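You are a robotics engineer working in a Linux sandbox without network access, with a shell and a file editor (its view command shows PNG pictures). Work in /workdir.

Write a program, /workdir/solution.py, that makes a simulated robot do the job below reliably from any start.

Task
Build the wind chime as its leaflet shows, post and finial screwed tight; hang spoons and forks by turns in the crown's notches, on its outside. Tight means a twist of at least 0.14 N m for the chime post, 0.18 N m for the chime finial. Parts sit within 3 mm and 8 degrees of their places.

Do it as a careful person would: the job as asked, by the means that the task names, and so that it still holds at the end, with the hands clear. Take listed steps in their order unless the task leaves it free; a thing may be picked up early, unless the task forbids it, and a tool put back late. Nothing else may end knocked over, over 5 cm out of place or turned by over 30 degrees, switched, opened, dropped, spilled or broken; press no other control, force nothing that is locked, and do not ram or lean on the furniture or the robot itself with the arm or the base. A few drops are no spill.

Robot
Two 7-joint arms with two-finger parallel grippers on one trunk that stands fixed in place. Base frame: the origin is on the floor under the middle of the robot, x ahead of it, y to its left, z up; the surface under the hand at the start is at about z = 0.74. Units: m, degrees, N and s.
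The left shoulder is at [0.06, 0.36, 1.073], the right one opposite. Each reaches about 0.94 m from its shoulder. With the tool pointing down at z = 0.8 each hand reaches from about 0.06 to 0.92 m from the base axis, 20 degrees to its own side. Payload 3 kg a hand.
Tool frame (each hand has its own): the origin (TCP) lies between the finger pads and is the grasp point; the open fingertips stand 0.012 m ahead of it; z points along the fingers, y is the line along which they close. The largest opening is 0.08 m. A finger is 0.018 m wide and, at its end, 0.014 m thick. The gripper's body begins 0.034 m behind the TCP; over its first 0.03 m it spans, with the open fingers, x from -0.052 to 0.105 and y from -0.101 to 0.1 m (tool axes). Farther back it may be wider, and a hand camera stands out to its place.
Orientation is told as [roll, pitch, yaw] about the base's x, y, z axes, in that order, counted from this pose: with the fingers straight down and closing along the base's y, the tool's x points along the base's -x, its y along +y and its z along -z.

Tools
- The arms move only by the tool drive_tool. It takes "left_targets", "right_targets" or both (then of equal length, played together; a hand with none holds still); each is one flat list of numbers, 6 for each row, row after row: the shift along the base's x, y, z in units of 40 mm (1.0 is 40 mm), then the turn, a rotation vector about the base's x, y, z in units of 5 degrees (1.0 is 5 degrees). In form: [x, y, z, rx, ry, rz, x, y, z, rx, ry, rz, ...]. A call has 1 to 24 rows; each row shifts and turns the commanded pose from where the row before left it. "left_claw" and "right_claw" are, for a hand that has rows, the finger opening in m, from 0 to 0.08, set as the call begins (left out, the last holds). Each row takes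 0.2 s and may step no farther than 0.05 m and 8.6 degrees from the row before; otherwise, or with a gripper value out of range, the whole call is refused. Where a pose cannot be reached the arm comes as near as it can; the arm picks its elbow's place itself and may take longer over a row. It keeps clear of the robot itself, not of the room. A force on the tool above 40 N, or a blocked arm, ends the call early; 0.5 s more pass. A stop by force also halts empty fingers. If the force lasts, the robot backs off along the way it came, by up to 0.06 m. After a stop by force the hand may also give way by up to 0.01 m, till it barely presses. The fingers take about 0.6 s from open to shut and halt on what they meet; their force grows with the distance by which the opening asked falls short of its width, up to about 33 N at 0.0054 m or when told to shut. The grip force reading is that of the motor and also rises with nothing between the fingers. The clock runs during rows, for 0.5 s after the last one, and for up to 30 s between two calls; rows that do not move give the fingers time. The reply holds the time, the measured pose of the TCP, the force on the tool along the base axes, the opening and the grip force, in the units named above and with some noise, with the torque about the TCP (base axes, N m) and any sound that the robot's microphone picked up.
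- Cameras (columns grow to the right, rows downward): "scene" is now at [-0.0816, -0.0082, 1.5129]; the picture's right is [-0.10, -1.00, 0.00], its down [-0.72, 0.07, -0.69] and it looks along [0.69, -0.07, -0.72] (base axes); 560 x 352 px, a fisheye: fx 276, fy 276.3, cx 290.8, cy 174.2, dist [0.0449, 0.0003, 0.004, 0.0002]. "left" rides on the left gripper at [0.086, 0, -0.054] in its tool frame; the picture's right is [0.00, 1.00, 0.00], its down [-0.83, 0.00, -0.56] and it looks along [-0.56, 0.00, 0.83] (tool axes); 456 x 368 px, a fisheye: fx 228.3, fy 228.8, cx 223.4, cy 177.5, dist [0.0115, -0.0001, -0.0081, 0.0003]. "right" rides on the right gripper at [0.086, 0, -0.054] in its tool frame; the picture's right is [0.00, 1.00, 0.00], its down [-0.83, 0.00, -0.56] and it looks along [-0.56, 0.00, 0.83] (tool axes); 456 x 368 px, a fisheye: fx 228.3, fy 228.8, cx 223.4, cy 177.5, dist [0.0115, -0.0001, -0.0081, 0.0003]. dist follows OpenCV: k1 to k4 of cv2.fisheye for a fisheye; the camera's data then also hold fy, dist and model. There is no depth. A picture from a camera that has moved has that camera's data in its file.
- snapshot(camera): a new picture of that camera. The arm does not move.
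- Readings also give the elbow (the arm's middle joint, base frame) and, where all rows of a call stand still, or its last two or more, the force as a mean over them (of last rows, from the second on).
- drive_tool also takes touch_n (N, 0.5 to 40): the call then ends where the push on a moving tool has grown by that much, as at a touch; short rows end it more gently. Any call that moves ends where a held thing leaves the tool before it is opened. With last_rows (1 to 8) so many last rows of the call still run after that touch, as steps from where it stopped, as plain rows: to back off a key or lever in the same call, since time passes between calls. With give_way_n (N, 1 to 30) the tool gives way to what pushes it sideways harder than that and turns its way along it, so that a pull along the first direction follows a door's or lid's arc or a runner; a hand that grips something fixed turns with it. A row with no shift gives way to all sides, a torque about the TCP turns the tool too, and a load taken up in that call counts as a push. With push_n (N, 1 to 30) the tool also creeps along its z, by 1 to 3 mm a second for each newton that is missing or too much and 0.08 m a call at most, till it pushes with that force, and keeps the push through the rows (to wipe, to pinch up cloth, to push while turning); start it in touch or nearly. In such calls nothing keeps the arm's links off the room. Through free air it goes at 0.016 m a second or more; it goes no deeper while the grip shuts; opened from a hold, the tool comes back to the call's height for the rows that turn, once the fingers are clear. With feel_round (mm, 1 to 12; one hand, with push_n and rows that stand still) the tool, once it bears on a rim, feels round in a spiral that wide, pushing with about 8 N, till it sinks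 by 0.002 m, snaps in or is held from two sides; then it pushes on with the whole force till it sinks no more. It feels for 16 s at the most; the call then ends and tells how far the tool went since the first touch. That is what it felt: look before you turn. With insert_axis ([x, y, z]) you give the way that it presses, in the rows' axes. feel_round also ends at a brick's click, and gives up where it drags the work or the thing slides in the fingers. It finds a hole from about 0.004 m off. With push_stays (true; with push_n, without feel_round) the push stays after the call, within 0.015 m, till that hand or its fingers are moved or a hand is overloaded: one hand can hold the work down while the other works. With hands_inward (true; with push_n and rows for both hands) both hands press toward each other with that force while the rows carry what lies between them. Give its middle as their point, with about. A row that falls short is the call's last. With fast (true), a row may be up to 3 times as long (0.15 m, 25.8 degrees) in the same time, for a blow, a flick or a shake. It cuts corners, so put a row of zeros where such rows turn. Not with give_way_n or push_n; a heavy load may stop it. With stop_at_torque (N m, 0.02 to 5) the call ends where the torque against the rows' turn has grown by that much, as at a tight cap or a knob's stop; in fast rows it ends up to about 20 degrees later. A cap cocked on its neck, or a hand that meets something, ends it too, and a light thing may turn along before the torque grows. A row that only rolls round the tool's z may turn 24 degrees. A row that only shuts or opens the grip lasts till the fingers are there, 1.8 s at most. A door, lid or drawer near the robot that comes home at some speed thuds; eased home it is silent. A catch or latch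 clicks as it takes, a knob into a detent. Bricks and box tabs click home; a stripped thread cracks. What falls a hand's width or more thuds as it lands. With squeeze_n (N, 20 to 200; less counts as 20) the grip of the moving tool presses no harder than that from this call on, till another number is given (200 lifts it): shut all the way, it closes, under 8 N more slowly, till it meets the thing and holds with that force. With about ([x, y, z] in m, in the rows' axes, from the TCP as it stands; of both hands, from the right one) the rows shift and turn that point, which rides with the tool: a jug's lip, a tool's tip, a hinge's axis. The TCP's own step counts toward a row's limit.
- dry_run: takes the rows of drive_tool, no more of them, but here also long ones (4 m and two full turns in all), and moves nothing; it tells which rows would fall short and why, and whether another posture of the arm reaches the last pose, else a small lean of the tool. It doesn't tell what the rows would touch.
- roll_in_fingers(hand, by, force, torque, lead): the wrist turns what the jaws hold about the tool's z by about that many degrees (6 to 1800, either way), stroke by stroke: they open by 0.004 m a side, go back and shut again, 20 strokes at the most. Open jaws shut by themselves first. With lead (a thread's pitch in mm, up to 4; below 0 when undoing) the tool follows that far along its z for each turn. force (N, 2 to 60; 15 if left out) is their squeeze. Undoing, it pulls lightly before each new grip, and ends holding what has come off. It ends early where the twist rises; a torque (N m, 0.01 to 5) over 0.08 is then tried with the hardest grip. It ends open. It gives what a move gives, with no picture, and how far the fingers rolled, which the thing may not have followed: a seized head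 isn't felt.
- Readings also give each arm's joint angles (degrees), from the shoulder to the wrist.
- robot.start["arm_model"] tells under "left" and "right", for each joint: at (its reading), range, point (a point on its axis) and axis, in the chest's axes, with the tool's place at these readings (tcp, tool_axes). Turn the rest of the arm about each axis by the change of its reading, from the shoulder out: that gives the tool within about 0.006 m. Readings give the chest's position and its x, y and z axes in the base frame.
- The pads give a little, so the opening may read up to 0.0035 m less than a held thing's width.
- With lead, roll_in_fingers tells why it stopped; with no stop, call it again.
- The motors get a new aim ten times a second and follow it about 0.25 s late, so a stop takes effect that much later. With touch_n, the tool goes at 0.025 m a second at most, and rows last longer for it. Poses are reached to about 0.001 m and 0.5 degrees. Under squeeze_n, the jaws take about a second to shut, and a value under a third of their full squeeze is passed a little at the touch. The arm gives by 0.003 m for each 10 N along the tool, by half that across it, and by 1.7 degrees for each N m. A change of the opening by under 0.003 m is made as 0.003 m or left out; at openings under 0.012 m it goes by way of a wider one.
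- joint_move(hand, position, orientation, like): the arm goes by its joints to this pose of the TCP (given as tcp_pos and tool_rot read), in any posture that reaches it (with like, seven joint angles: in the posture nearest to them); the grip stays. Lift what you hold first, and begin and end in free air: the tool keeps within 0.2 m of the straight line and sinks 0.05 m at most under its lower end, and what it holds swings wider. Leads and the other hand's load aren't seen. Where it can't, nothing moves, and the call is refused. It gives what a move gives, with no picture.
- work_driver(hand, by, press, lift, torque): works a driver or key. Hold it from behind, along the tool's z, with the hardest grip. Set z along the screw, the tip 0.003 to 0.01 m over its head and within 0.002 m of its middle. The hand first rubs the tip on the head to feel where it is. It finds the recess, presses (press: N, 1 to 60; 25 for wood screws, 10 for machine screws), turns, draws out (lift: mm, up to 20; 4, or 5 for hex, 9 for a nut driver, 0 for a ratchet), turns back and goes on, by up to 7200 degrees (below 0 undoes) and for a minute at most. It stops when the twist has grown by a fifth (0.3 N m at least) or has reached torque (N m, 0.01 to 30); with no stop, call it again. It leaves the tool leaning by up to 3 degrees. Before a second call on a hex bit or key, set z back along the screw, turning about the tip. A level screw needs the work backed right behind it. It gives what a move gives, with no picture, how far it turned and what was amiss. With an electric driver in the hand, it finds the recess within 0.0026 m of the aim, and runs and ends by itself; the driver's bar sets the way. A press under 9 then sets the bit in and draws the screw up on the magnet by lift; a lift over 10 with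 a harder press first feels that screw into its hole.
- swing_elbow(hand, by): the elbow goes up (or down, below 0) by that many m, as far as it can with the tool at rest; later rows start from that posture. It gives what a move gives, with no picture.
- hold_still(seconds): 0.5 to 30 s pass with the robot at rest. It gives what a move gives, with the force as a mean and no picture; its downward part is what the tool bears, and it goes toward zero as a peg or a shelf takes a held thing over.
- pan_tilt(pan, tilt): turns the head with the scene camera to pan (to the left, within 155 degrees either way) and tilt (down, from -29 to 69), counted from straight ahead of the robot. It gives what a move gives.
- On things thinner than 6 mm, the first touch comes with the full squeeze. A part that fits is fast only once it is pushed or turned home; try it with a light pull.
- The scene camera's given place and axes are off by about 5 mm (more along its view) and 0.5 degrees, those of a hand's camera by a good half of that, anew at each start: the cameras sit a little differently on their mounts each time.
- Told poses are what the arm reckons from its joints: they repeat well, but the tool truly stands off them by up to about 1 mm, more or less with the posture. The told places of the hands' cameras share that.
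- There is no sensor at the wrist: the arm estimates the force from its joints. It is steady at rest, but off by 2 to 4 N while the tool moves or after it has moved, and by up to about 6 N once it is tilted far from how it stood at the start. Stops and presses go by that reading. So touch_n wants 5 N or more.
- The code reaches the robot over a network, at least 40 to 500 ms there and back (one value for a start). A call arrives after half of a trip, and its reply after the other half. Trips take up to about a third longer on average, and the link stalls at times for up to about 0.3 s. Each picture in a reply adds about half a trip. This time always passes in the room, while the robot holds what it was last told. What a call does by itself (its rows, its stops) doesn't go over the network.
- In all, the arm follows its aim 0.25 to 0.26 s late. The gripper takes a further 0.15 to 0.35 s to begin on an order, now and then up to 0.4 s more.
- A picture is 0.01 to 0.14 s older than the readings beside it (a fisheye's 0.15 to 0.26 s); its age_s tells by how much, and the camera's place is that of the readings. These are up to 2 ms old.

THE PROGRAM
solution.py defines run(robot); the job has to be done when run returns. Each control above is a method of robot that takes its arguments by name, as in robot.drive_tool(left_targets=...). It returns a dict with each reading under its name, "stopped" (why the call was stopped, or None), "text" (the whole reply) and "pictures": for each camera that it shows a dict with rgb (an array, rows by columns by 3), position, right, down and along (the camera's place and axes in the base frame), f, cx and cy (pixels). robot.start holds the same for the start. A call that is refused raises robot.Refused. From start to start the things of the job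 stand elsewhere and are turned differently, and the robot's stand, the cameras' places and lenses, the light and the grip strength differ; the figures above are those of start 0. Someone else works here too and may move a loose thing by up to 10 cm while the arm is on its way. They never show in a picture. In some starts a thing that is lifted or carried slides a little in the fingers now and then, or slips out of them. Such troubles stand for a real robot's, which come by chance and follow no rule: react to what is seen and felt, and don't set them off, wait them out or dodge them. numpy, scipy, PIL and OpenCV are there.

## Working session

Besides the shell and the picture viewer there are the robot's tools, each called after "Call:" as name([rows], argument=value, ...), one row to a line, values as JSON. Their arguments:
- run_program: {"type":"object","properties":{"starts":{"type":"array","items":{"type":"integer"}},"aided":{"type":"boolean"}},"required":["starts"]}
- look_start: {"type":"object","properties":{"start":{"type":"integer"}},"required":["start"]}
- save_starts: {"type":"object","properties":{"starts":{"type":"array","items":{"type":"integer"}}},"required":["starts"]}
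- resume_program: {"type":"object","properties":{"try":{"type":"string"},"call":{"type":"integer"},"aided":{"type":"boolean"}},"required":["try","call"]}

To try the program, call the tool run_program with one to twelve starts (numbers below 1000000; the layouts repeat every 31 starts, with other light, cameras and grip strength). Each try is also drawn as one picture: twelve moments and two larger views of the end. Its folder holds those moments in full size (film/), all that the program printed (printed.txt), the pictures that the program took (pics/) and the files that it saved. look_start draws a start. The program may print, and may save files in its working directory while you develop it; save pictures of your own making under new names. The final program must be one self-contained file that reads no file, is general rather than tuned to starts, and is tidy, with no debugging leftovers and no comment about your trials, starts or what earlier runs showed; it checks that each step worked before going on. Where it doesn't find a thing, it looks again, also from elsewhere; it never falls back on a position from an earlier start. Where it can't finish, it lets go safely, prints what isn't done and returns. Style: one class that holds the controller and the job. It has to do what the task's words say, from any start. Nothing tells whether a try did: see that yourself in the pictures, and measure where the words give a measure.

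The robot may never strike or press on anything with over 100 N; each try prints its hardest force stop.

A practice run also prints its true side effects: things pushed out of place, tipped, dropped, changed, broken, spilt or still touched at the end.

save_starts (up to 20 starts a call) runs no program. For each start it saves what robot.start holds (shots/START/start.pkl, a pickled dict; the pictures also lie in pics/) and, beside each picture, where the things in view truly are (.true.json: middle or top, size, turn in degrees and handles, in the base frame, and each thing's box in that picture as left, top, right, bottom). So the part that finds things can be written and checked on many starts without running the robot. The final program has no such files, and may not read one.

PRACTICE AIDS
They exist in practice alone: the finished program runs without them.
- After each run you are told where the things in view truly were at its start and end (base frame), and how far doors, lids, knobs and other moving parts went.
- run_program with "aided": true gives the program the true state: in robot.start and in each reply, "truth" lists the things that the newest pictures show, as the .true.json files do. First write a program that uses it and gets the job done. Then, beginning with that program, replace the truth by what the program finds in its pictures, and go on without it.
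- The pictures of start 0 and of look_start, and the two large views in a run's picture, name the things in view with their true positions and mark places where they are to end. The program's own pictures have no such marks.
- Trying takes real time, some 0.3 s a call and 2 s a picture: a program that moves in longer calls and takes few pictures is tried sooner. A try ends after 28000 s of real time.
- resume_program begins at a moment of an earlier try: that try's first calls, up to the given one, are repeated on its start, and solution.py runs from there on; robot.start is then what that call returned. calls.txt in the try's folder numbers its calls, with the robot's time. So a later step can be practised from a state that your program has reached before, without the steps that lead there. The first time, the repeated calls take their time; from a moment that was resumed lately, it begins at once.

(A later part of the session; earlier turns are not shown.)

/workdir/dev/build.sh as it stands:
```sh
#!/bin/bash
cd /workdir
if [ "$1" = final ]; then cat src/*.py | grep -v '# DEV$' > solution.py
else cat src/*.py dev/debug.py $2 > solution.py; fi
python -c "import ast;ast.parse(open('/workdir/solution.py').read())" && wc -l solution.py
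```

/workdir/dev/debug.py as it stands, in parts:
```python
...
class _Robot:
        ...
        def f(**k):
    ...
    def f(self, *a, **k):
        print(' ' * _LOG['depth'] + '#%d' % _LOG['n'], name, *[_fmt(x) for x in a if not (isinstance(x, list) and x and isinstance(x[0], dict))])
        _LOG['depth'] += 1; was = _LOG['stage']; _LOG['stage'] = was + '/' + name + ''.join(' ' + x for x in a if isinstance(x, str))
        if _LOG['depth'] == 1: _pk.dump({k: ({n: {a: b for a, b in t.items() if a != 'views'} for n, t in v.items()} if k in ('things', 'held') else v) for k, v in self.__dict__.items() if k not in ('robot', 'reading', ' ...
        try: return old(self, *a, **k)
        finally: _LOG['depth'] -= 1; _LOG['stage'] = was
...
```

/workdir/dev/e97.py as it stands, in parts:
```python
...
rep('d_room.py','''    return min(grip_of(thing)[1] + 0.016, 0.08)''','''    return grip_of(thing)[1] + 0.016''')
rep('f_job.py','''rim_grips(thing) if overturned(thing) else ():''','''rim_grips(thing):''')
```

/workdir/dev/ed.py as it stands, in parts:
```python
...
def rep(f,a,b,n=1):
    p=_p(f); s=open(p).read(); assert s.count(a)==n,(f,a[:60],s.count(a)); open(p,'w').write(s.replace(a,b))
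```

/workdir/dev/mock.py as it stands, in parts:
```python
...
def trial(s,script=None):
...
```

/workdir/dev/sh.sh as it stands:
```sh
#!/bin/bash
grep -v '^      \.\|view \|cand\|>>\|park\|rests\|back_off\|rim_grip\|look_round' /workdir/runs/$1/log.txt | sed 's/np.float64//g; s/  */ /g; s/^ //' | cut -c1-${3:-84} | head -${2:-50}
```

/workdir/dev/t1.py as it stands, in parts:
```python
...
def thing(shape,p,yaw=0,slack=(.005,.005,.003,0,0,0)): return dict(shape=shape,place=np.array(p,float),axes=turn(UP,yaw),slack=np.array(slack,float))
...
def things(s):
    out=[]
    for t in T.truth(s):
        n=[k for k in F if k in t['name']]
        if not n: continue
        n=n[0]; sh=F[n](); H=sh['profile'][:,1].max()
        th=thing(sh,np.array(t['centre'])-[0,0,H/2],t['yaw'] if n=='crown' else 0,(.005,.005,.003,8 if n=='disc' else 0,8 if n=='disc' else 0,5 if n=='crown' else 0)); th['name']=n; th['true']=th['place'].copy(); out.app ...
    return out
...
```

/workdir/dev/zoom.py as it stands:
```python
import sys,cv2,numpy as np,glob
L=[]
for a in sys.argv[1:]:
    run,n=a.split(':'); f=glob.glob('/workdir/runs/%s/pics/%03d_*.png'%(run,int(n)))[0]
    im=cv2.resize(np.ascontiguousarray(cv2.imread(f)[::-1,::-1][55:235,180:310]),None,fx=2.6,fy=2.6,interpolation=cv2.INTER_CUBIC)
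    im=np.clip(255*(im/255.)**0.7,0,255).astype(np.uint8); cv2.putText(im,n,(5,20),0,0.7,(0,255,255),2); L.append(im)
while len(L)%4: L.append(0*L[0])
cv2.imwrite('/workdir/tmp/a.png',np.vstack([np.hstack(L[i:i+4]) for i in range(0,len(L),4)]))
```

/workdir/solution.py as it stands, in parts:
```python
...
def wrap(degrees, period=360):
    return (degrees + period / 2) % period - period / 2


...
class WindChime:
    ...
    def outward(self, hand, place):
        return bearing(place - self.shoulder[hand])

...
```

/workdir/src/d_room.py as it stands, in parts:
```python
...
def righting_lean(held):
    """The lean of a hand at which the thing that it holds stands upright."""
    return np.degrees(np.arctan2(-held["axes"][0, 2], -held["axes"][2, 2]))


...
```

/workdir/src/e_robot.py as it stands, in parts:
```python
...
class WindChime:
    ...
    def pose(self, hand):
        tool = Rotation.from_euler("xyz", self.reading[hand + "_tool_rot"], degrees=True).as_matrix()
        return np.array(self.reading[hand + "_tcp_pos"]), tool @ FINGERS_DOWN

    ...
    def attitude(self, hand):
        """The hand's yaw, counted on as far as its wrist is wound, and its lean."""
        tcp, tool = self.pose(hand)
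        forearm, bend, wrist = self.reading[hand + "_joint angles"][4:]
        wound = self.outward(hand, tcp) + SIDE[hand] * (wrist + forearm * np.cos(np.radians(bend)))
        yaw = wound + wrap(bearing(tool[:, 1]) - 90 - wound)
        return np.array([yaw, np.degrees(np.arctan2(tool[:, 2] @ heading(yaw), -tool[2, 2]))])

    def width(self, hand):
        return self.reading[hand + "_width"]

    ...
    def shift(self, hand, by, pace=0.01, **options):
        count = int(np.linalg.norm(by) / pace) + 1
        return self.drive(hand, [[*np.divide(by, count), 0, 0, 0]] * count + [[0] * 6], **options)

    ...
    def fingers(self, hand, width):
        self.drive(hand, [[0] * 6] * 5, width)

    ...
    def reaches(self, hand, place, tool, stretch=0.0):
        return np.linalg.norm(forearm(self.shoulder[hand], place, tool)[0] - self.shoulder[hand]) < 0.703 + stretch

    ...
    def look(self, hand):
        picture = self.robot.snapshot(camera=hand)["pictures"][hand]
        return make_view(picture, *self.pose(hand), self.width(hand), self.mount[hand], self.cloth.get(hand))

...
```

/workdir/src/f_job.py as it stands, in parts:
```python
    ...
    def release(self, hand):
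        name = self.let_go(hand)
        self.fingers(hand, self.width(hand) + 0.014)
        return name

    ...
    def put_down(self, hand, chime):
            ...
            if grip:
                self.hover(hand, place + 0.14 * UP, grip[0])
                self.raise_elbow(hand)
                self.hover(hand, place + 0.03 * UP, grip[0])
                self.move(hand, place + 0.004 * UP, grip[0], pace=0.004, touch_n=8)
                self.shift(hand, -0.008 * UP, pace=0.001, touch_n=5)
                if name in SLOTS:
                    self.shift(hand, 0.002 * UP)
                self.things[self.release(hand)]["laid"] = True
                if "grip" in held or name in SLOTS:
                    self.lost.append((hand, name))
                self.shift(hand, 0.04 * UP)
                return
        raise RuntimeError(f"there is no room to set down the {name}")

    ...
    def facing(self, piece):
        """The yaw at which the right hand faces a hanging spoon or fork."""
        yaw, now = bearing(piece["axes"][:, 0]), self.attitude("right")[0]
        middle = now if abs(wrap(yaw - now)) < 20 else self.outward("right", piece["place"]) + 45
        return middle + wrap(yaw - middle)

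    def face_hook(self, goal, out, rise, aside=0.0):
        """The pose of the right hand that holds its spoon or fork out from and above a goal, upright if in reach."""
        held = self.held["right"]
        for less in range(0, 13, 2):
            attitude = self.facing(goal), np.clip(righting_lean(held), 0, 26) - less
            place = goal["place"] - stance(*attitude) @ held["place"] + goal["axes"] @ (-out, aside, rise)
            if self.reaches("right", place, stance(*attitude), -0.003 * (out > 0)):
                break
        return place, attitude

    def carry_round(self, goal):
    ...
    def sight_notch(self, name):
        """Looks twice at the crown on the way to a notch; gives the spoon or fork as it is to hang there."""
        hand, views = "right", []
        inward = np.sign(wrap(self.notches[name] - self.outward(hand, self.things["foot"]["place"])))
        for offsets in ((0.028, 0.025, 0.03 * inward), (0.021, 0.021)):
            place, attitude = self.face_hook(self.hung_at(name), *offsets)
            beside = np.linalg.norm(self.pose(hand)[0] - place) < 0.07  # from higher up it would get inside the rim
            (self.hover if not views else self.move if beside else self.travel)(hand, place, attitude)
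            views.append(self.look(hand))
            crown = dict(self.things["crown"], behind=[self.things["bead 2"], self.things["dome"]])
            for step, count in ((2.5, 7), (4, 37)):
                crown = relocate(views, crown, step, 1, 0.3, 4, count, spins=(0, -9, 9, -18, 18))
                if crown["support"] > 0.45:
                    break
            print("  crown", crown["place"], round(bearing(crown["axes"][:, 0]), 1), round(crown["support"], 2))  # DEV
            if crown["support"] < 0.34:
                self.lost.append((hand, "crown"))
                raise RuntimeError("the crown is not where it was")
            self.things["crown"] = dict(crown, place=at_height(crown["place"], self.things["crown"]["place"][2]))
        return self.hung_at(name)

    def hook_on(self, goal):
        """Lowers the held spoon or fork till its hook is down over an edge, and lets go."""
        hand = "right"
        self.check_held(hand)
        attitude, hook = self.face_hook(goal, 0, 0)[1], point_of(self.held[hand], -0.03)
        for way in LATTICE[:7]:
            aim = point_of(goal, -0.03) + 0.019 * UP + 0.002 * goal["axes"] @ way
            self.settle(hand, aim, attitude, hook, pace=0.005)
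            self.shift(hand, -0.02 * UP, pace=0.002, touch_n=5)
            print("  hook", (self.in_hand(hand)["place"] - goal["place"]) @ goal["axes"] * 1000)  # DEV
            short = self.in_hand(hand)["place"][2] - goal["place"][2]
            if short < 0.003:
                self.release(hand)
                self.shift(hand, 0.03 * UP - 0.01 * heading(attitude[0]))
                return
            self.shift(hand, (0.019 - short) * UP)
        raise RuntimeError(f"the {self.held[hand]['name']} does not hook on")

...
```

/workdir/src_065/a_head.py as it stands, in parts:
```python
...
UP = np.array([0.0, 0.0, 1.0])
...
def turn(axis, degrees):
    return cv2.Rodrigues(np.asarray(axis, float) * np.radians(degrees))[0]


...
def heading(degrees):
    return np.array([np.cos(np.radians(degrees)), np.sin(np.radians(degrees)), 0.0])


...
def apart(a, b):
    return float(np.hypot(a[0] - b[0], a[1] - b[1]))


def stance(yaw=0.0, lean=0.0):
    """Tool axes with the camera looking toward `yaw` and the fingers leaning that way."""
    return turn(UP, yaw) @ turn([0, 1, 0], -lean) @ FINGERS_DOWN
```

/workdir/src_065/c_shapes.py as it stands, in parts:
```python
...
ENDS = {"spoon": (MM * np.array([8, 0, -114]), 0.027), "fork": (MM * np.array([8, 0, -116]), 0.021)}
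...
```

View /workdir/tmp/a.png

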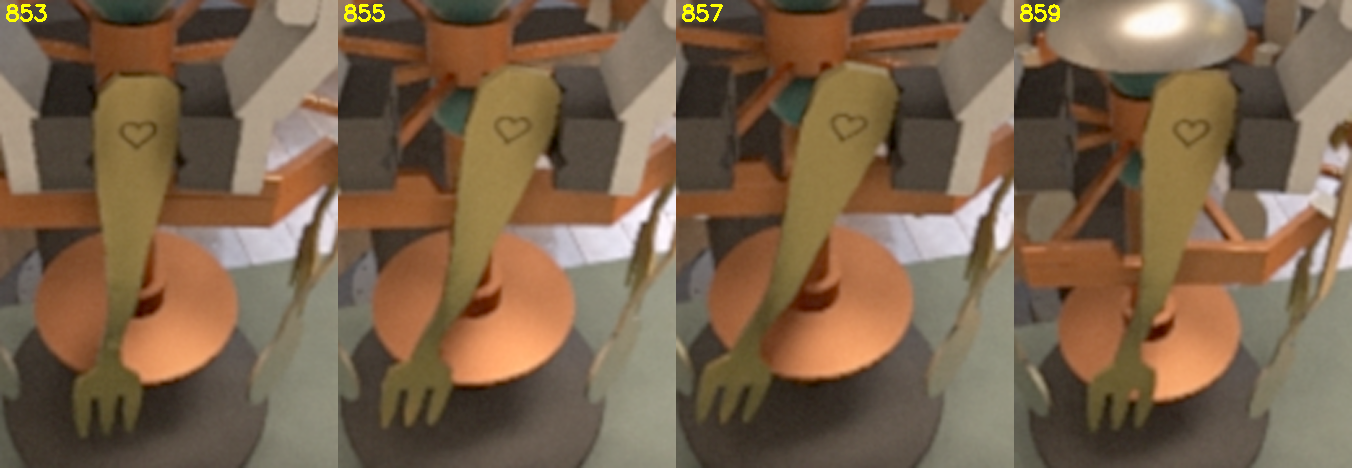

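```bash
cd /workdir; cat > dev/x12.py <<'E'
def _script(c):
    h = 'right'
    out = -heading(c.attitude(h)[0])
    c.fingers(h, c.width(h) + 0.014)
    c.shift(h, 0.008 * out, pace=0.003); c.look(h)
    c.shift(h, 0.007 * out, pace=0.003); c.look(h)
    c.shift(h, 0.006 * out, pace=0.003); c.look(h)
    c.shift(h, 0.03 * UP - 0.011 * out); c.look(h)
E
dev/build.sh dev dev/x12.py
```

```text
2483 solution.py
```

Call:
resume_program(try="065_start128", call=787)

```text
start 128: the program ran to its end; ended at 1741 s after 11 calls; force stops 0; side effects: none; picture: runs/067_start128/film.png
truly, at the start (base frame, m): chime foot middle [0.781, -0.027, 0.757], turned -145.0 degrees; clapper disc middle [0.619, 0.351, 0.755], turned -4.0 degrees; copper tube middle [0.824, 0.323, 0.783], turned -88.0 degrees; chime bead middle [0.761, 0.423, 0.75], turned 64.0 degrees; copper crown middle [0.853, 0.199, 0.757], turned -88.0 degrees; chime bead middle [0.66, 0.218, 0.758], turned -88.0 degrees; chime dome middle [0.724, 0.17, 0.761], turned -88.0 degrees; chime spoon middle [0.774, -0.214, 0.831], turned -90.0 degrees; chime fork middle [0.854, -0.241, 0.831], turned -90.0 degrees; chime spoon middle [0.774, -0.268, 0.831], turned -90.0 degrees; chime fork middle [0.855, -0.295, 0.831], turned -90.0 degrees; chime spoon middle [0.775, -0.322, 0.831], turned -90.0 degrees; chime fork middle [0.855, -0.349, 0.831], turned -90.0 degrees; chime spoon middle [0.775, -0.376, 0.831], turned -90.0 degrees; chime fork middle [0.856, -0.403, 0.831], turned -90.0 degrees; chime post middle [0.894, 0.325, 0.864], turned -88.0 degrees
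truly, at the end (base frame, m): chime foot middle [0.653, -0.054, 0.757], turned -153.0 degrees; clapper disc middle [0.653, -0.053, 0.82], turned -83.0 degrees; copper tube middle [0.653, -0.054, 0.863], turned -174.0 degrees; chime bead middle [0.653, -0.054, 0.946], turned 26.0 degrees; copper crown middle [0.653, -0.054, 0.927], turned -99.0 degrees; chime bead middle [0.653, -0.054, 0.908], turned -117.0 degrees; chime dome middle [0.653, -0.054, 0.969], turned -101.0 degrees; chime spoon middle [0.612, 0.003, 0.884], turned -144.0 degrees; chime fork middle [0.664, 0.016, 0.884], turned 174.0 degrees; chime spoon middle [0.596, -0.094, 0.884], turned -54.0 degrees; chime fork middle [0.583, -0.043, 0.884], turned -99.0 degrees; chime spoon middle [0.692, -0.11, 0.884], turned 35.0 degrees; chime fork middle [0.641, -0.123, 0.884], turned -9.0 degrees; chime spoon middle [0.709, -0.013, 0.884], turned 126.0 degrees; chime fork middle [0.722, -0.065, 0.884], turned 82.0 degrees; chime post middle [0.653, -0.054, 0.878], turned -133.0 degrees

END cpu 0
```

```bash
cd /workdir; R=067_start128; grep -v view runs/$R/log.txt | cut -c1-130; python dev/zoom.py $(ls runs/$R/pics | grep right.png | tail -4 | sed "s/_right.png//; s/^/$R:/")
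```

```text
      .1 drive r t1734 [0.7183, -0.0639, 0.9471] [0.3, -1.7, 166.7] F [1.4, -1.4, -0.5] Tz 0.26 w 0.0278 0.1 q -1 44 35 79 -25 66 
      .2 drive r t1735 [0.7246, -0.0639, 0.9468] [0.3, -2.1, 166.7] F [-5.7, 0.8, -0.3] Tz 0.08 w 0.0278 0.0 q -1 46 35 76 -25 68 
      .4 drive r t1737 [0.7301, -0.0647, 0.9468] [0.3, -2.3, 166.7] F [-7.3, 2.6, -1.0] Tz 0.12 w 0.0278 0.1 q 0 47 35 74 -25 69 -
      .6 drive r t1739 [0.7391, -0.0684, 0.9466] [0.3, -1.7, 166.7] F [0.2, -1.1, -0.5] Tz 0.05 w 0.0278 0.0 q 0 48 34 72 -26 69 -
      .8 drive r t1741 [0.7281, -0.066, 0.9761] [0.3, -1.7, 166.6] F [1.5, 0.2, -0.9] Tz 0.03 w 0.0278 0.0 q -1 44 35 74 -24 71 -1
```

View /workdir/tmp/a.png

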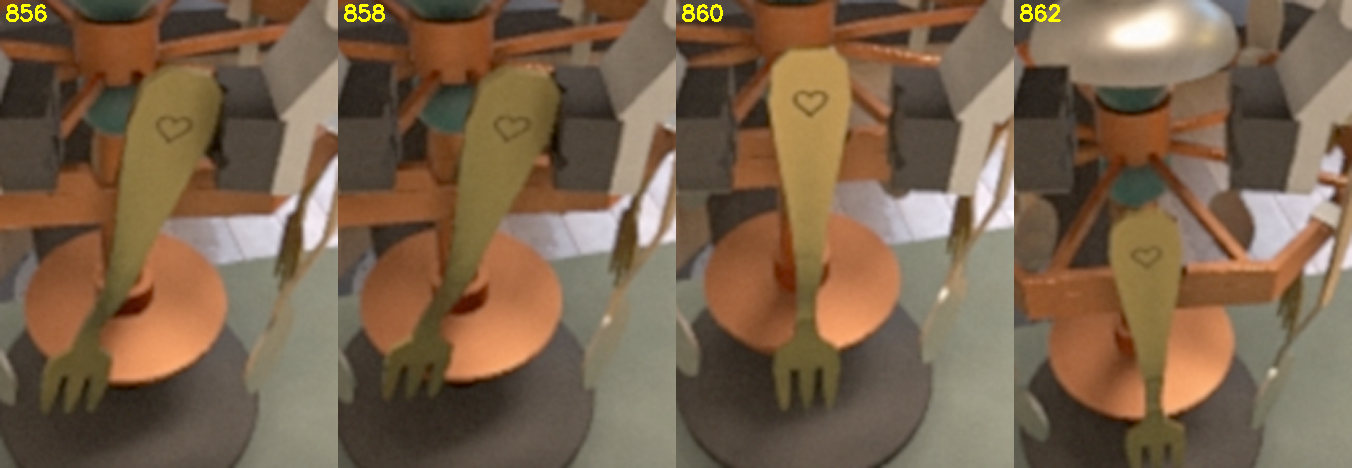

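```bash
cd /workdir/dev; python - <<'E'
from ed import rep
rep('f_job.py','''                self.release(hand)
                self.shift(hand, 0.03 * UP - 0.01 * heading(attitude[0]))
''','''                self.release(hand)
                self.shift(hand, -0.021 * heading(attitude[0]), pace=0.004)  # strips off a handle that clings to a pad
                self.shift(hand, 0.03 * UP + 0.011 * heading(attitude[0]))
''')
E
wc -l mock.py; cat mock.py | cut -c1-200 | head -90
```

```text
75 mock.py
"""kinematic mock: perfect vision, checks planning and syntax. usage: mock.py [-v] starts..."""
from v import *
import io,contextlib,traceback,time
FIN={}
try: FIN=pickle.load(open('/workdir/dev/finials.pkl','rb'))
except Exception: pass
def world(s):
    tr=T.truth(s); g=lambda n:[t for t in tr if n in t['name']]; W={}
    base=lambda t:[*t['centre'][:2],t['foot_top_z'][0]]
    cr=np.array(base(g('crown')[0])); by=g('crown')[0]['yaw']+90; R=turn(UP,by)
    W['board']=new_thing('board',at_height(cr+R@[-0.075,0.04,0],TABLE),by)
    W['crown']=new_thing('crown',cr,by); W['tube']=new_thing('tube',cr+R@[-0.025,0.125,0]); W['post']=new_thing('post',cr+R@[0.045,0.125,0])
    W['foot']=new_thing('foot',base(g('foot')[0]))
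    for n,d in(('disc',[-0.16,0.105,0]),('dome',[-0.13,-0.025,0])): W[n]=new_thing(n,base(g(n)[0]) if g(n) else cr+d)
    B=[[*b[:2],round(b[2],3)] for b in map(base,g('bead'))]+[cr+[-0.085,0.125,0],cr+[-0.135,0.05,0]]
    W['bead 1'],W['bead 2']=new_thing('bead',B[0]),new_thing('bead',B[1])
    W['finial']=dict(new_thing('finial',[0,0,0]),**FIN[s%31]) if s%31 in FIN else rested(new_thing('finial',[0,0,0]),(*(cr+[-0.24,-0.05,0])[:2],45*s,(90,119,119)[s%3]),TABLE)
    f=g('fork'); y=wrap(f[0]['yaw']+90,180); c=np.mean([t['centre'] for t in f],0)
    W['rack']=new_thing('rack',at_height(c+turn(UP,y)@[-0.044,0.0135,0],TABLE),y)
    return W,(0.57 if cr[0]>0.82 else 0.52)
class Mock:
    class Refused(Exception): pass
    def __init__(m,s):
        m.start=T.start(s); m.W,m.edge=world(s); m.t=0; m.calls=0; m.bad=[]
        m.p={h:np.array(m.start[h+'_tcp_pos']) for h in SIDE}; m.R={h:T.rpy(*m.start[h+'_tool_rot']) for h in SIDE}; m.yaw={h:0. for h in SIDE}; m.w={h:0.08 for h in SIDE}
    def reply(m):
        m.calls+=1; r=dict(stopped=None,text='',t=m.t)
        for h in SIDE:
            q=SIDE[h]*(m.yaw[h]-bearing(m.p[h]-[0.06,0.36*SIDE[h],0]))
            if not -225<q<137: m.bad.append(('wrist',h,int(q),m.p[h].round(2).tolist(),'>'.join(f.name for f in traceback.extract_stack()[4:-3])))
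            r.update({h+'_tcp_pos':m.p[h].round(4).tolist(),h+'_tool_rot':T.to_rpy(m.R[h]).round(1).tolist(),h+'_width':m.w[h],h+'_joint angles':[0]*6+[q],h+'_wrist_force':[0,0,0],h+'_ft_torque':[0,0,
        return r
    def drive_tool(m,**k):
        for h in SIDE:
            if h+'_targets' not in k: continue
            rows=np.reshape(k[h+'_targets'],(-1,6)); assert len(rows)<=24
            for r in rows:
                assert np.linalg.norm(r[:3])*.04<=.05 and np.linalg.norm(r[3:])*5<=8.6,r
                m.p[h]=m.p[h]+r[:3]*.04; m.R[h]=turn(r[3:],5)@m.R[h]; m.yaw[h]+=wrap(bearing(m.R[h][:,1])-90-m.yaw[h]); m.t+=.2
            if not m.c.reaches(h,m.p[h]-0.012*unit(m.p[h]-m.c.shoulder[h]),m.R[h]): m.bad.append(('reach',h,m.p[h].round(2).tolist()))
            if k.get('touch_n')==5 and h in m.c.held and m.c.held[h]['kind'] in('post','finial') and m.p[h][2]>0.9 and sys._getframe(3).f_code.co_name=='set_on_thread': m.p[h]=m.p[h]+0.007*UP
            m.t+=0.8; w=k.get(h+'_claw')
            if w is not None:
                assert 0<=w<=0.08
                if w<m.w[h] and w<0.005:
                    c=[(np.linalg.norm(point_of(t,z*MM)-m.p[h]),ww*MM) for t in m.c.things.values() if t['kind'] in GRIPS for z,ww in [GRIPS[t['kind']]]+[(31,24.5)]*(t['kind']=='post')]
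                    w=min(c)[1] if min(c)[0]<0.02 else 0
                m.w[h]=w
        return m.reply()
    def snapshot(m,camera): m.t+=.5; return dict(pictures={camera:dict(m.start['pictures'][camera],rgb=np.zeros((8,8,3),np.uint8))})
    def joint_move(m,hand,position,orientation,like): m.p[hand]=np.array(position); m.R[hand]=stance(); m.yaw[hand]=0.; m.t+=3; return m.reply()
    def hold_still(m,seconds): m.t+=seconds; return m.reply()
    def roll_in_fingers(m,hand,by,**k): m.t+=abs(by)/18; m.w[hand]=0.034; return dict(m.reply(),stopped='it turns too hard, rose')
import v as _v
G=_v.__dict__
def trial(s,script=None):
    m=Mock(s); c=WindChime(m); m.c=c
    G['fit']=lambda views,things,reaches=0,mount=None:[t.update(support=0.7) for t in things]
    G['colour_plan']=lambda views,col,g:(((g[...,0]>m.edge)&(g[...,1]<0.55)&(g[...,1]>m.side))*9.,9*np.ones(g.shape[:2])); m.side=m.W['post']['place'][1]-0.905; G['relocate']=lambda v,t,*a,**k:dict(t,
    G['finial_pose']=lambda views,thing,floor,anew:dict(thing,support=0.7); G['overlap']=lambda w,t:0.8-abs(t['place'][2]-0.982)*1e-3; G['colour_window']=lambda *a:0
    G['likeness']=lambda v,p:1.0
    def identify(views,name,*a,**k):
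        if name not in c.things: c.note(name,m.W[name])
        return True
    c.identify=identify
    try: (script or WindChime.run)(c)
    except Exception: print('FAIL',' | '.join(traceback.format_exc().strip().split('\n')[-4:])[-260:])
    return m
if __name__=='__main__':
    A=sys.argv[1:]; verbose='-v' in A; keys=[a[2:] for a in A if a.startswith('-k')]
    for s in [int(a) for a in A if a[0]!='-'] or range(31):
        o=io.StringIO(); t0=time.time()
        with contextlib.redirect_stdout(o): m=trial(s)
        o=o.getvalue()
        print(s,'t%.0f n%d cpu%.0f'%(m.t,m.calls,time.time()-t0),*[l for l in o.split('\n') if any(l.strip().startswith(k) for k in keys+['Not done'])],m.bad[:3] or '',o if verbose else o[o.find('FAIL
```

```bash
cd /workdir; dev/build.sh dev; cat > dev/mock2.py <<'E'
from mock import *
oh=WindChime.hover; N=[]
def hover(c,hand,place,att,width=None):
    oh(c,hand,place,att,width); f=sys._getframe(1).f_code.co_name
    if f in('sight_notch','carry_round'):
        d=c.pose(hand)[0]-place; less=np.clip(righting_lean(c.held['right']),0,26)-att[1]
        if np.linalg.norm(d)>0.025 or less>0.1: N.append((f[:1],int(less),int(np.hypot(*d[:2])*1000),int(d[2]*1000)))
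WindChime.hover=hover
on=WindChime.note_held
def nh(c,hand,thing):
    on(c,hand,thing)
    if thing['kind'] in ENDS: c.held[hand]['axes']=turn([0,1,0],PIV)@c.held[hand]['axes']
WindChime.note_held=nh
for s in map(int,sys.argv[2:]):
    PIV=float(sys.argv[1]); N.clear(); o=io.StringIO()
    with contextlib.redirect_stdout(o): m=trial(s)
    tr=[l for l in o.getvalue().split('\n') if l.startswith(('Trouble','Not done','FAIL'))]
    if N or tr or m.bad: print(s,'%.3f'%apart(m.c.things['foot']['place'],m.c.shoulder['right']),N[:6],tr[:2],m.bad[:2])
E
cd dev; (python mock2.py 0 $(seq 0 15) > ../tmp/m1.txt 2>&1 & python mock2.py 0 $(seq 16 30) > ../tmp/m2.txt 2>&1; wait); cat ../tmp/m[12].txt | cut -c1-220
```

```text
2476 solution.py
2 0.681 [('c', 2, 0, 0), ('c', 4, 0, 0)] [] []
4 0.670 [('c', 2, 0, 0)] [] []
5 0.679 [('c', 2, 0, 0), ('c', 2, 0, 0)] [] []
12 0.674 [('c', 2, 0, 0)] [] []
13 0.678 [('c', 2, 0, 0)] [] []
14 0.675 [('c', 2, 0, 0)] [] []
18 0.674 [('c', 2, 0, 0)] [] []
19 0.668 [('c', 2, 0, 0)] [] []
20 0.679 [('c', 2, 0, 0), ('c', 2, 0, 0)] [] []
```

```bash
cd /workdir/dev; (python mock2.py 14 2 5 13 20 3 > ../tmp/m1.txt 2>&1 & python mock2.py -14 2 5 13 20 3 > ../tmp/m2.txt 2>&1; wait); cat ../tmp/m1.txt | cut -c1-200; echo; cat ../tmp/m2.txt | cut -c1-200
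```

```text
Still running in the background as job /tmp/bash_jobs.1000/98f7c5eb493b (pid 18951).
```

Call:
run_program(starts=[126])

```text
start 126: the program ran to its end; ended at 1868 s after 994 calls; force stops 0; side effects: none; picture: runs/068_start126/film.png
truly, at the start (base frame, m): chime foot middle [0.774, -0.035, 0.757], turned 63.0 degrees; clapper disc middle [0.654, 0.303, 0.756], turned -107.0 degrees; copper tube middle [0.825, 0.315, 0.783], turned -90.0 degrees; chime bead middle [0.768, 0.315, 0.758], turned -90.0 degrees; copper crown middle [0.85, 0.19, 0.757], turned -90.0 degrees; chime bead middle [0.718, 0.391, 0.75], turned -24.0 degrees; chime dome middle [0.735, 0.197, 0.761], turned -2.0 degrees; chime spoon middle [0.709, -0.187, 0.831], turned -88.0 degrees; chime fork middle [0.79, -0.212, 0.831], turned -88.0 degrees; chime spoon middle [0.71, -0.241, 0.831], turned -88.0 degrees; chime fork middle [0.791, -0.266, 0.831], turned -88.0 degrees; chime spoon middle [0.712, -0.295, 0.831], turned -88.0 degrees; chime fork middle [0.793, -0.32, 0.831], turned -88.0 degrees; chime spoon middle [0.714, -0.349, 0.831], turned -88.0 degrees; chime fork middle [0.795, -0.374, 0.831], turned -88.0 degrees; chime post middle [0.895, 0.315, 0.864], turned -90.0 degrees
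truly, at the end (base frame, m): chime foot middle [0.641, -0.011, 0.757], turned 17.0 degrees; clapper disc middle [0.641, -0.011, 0.82], turned 140.0 degrees; copper tube middle [0.641, -0.011, 0.863], turned -176.0 degrees; chime bead middle [0.641, -0.011, 0.908], turned -143.0 degrees; copper crown middle [0.641, -0.011, 0.927], turned -102.0 degrees; chime bead middle [0.641, -0.011, 0.946], turned -130.0 degrees; chime dome middle [0.641, -0.011, 0.969], turned -12.0 degrees; chime spoon middle [0.602, 0.048, 0.884], turned -147.0 degrees; chime fork middle [0.655, 0.057, 0.884], turned 166.0 degrees; chime spoon middle [0.582, -0.049, 0.884], turned -59.0 degrees; chime fork middle [0.573, 0.002, 0.884], turned -104.0 degrees; chime spoon middle [0.679, -0.07, 0.884], turned 31.0 degrees; chime fork middle [0.627, -0.08, 0.884], turned -15.0 degrees; chime spoon middle [0.699, 0.027, 0.884], turned 120.0 degrees; chime fork middle [0.71, -0.024, 0.884], turned 80.0 degrees; chime post middle [0.641, -0.011, 0.878], turned -158.0 degrees
Trouble: the crown does not go on

END cpu 58
```

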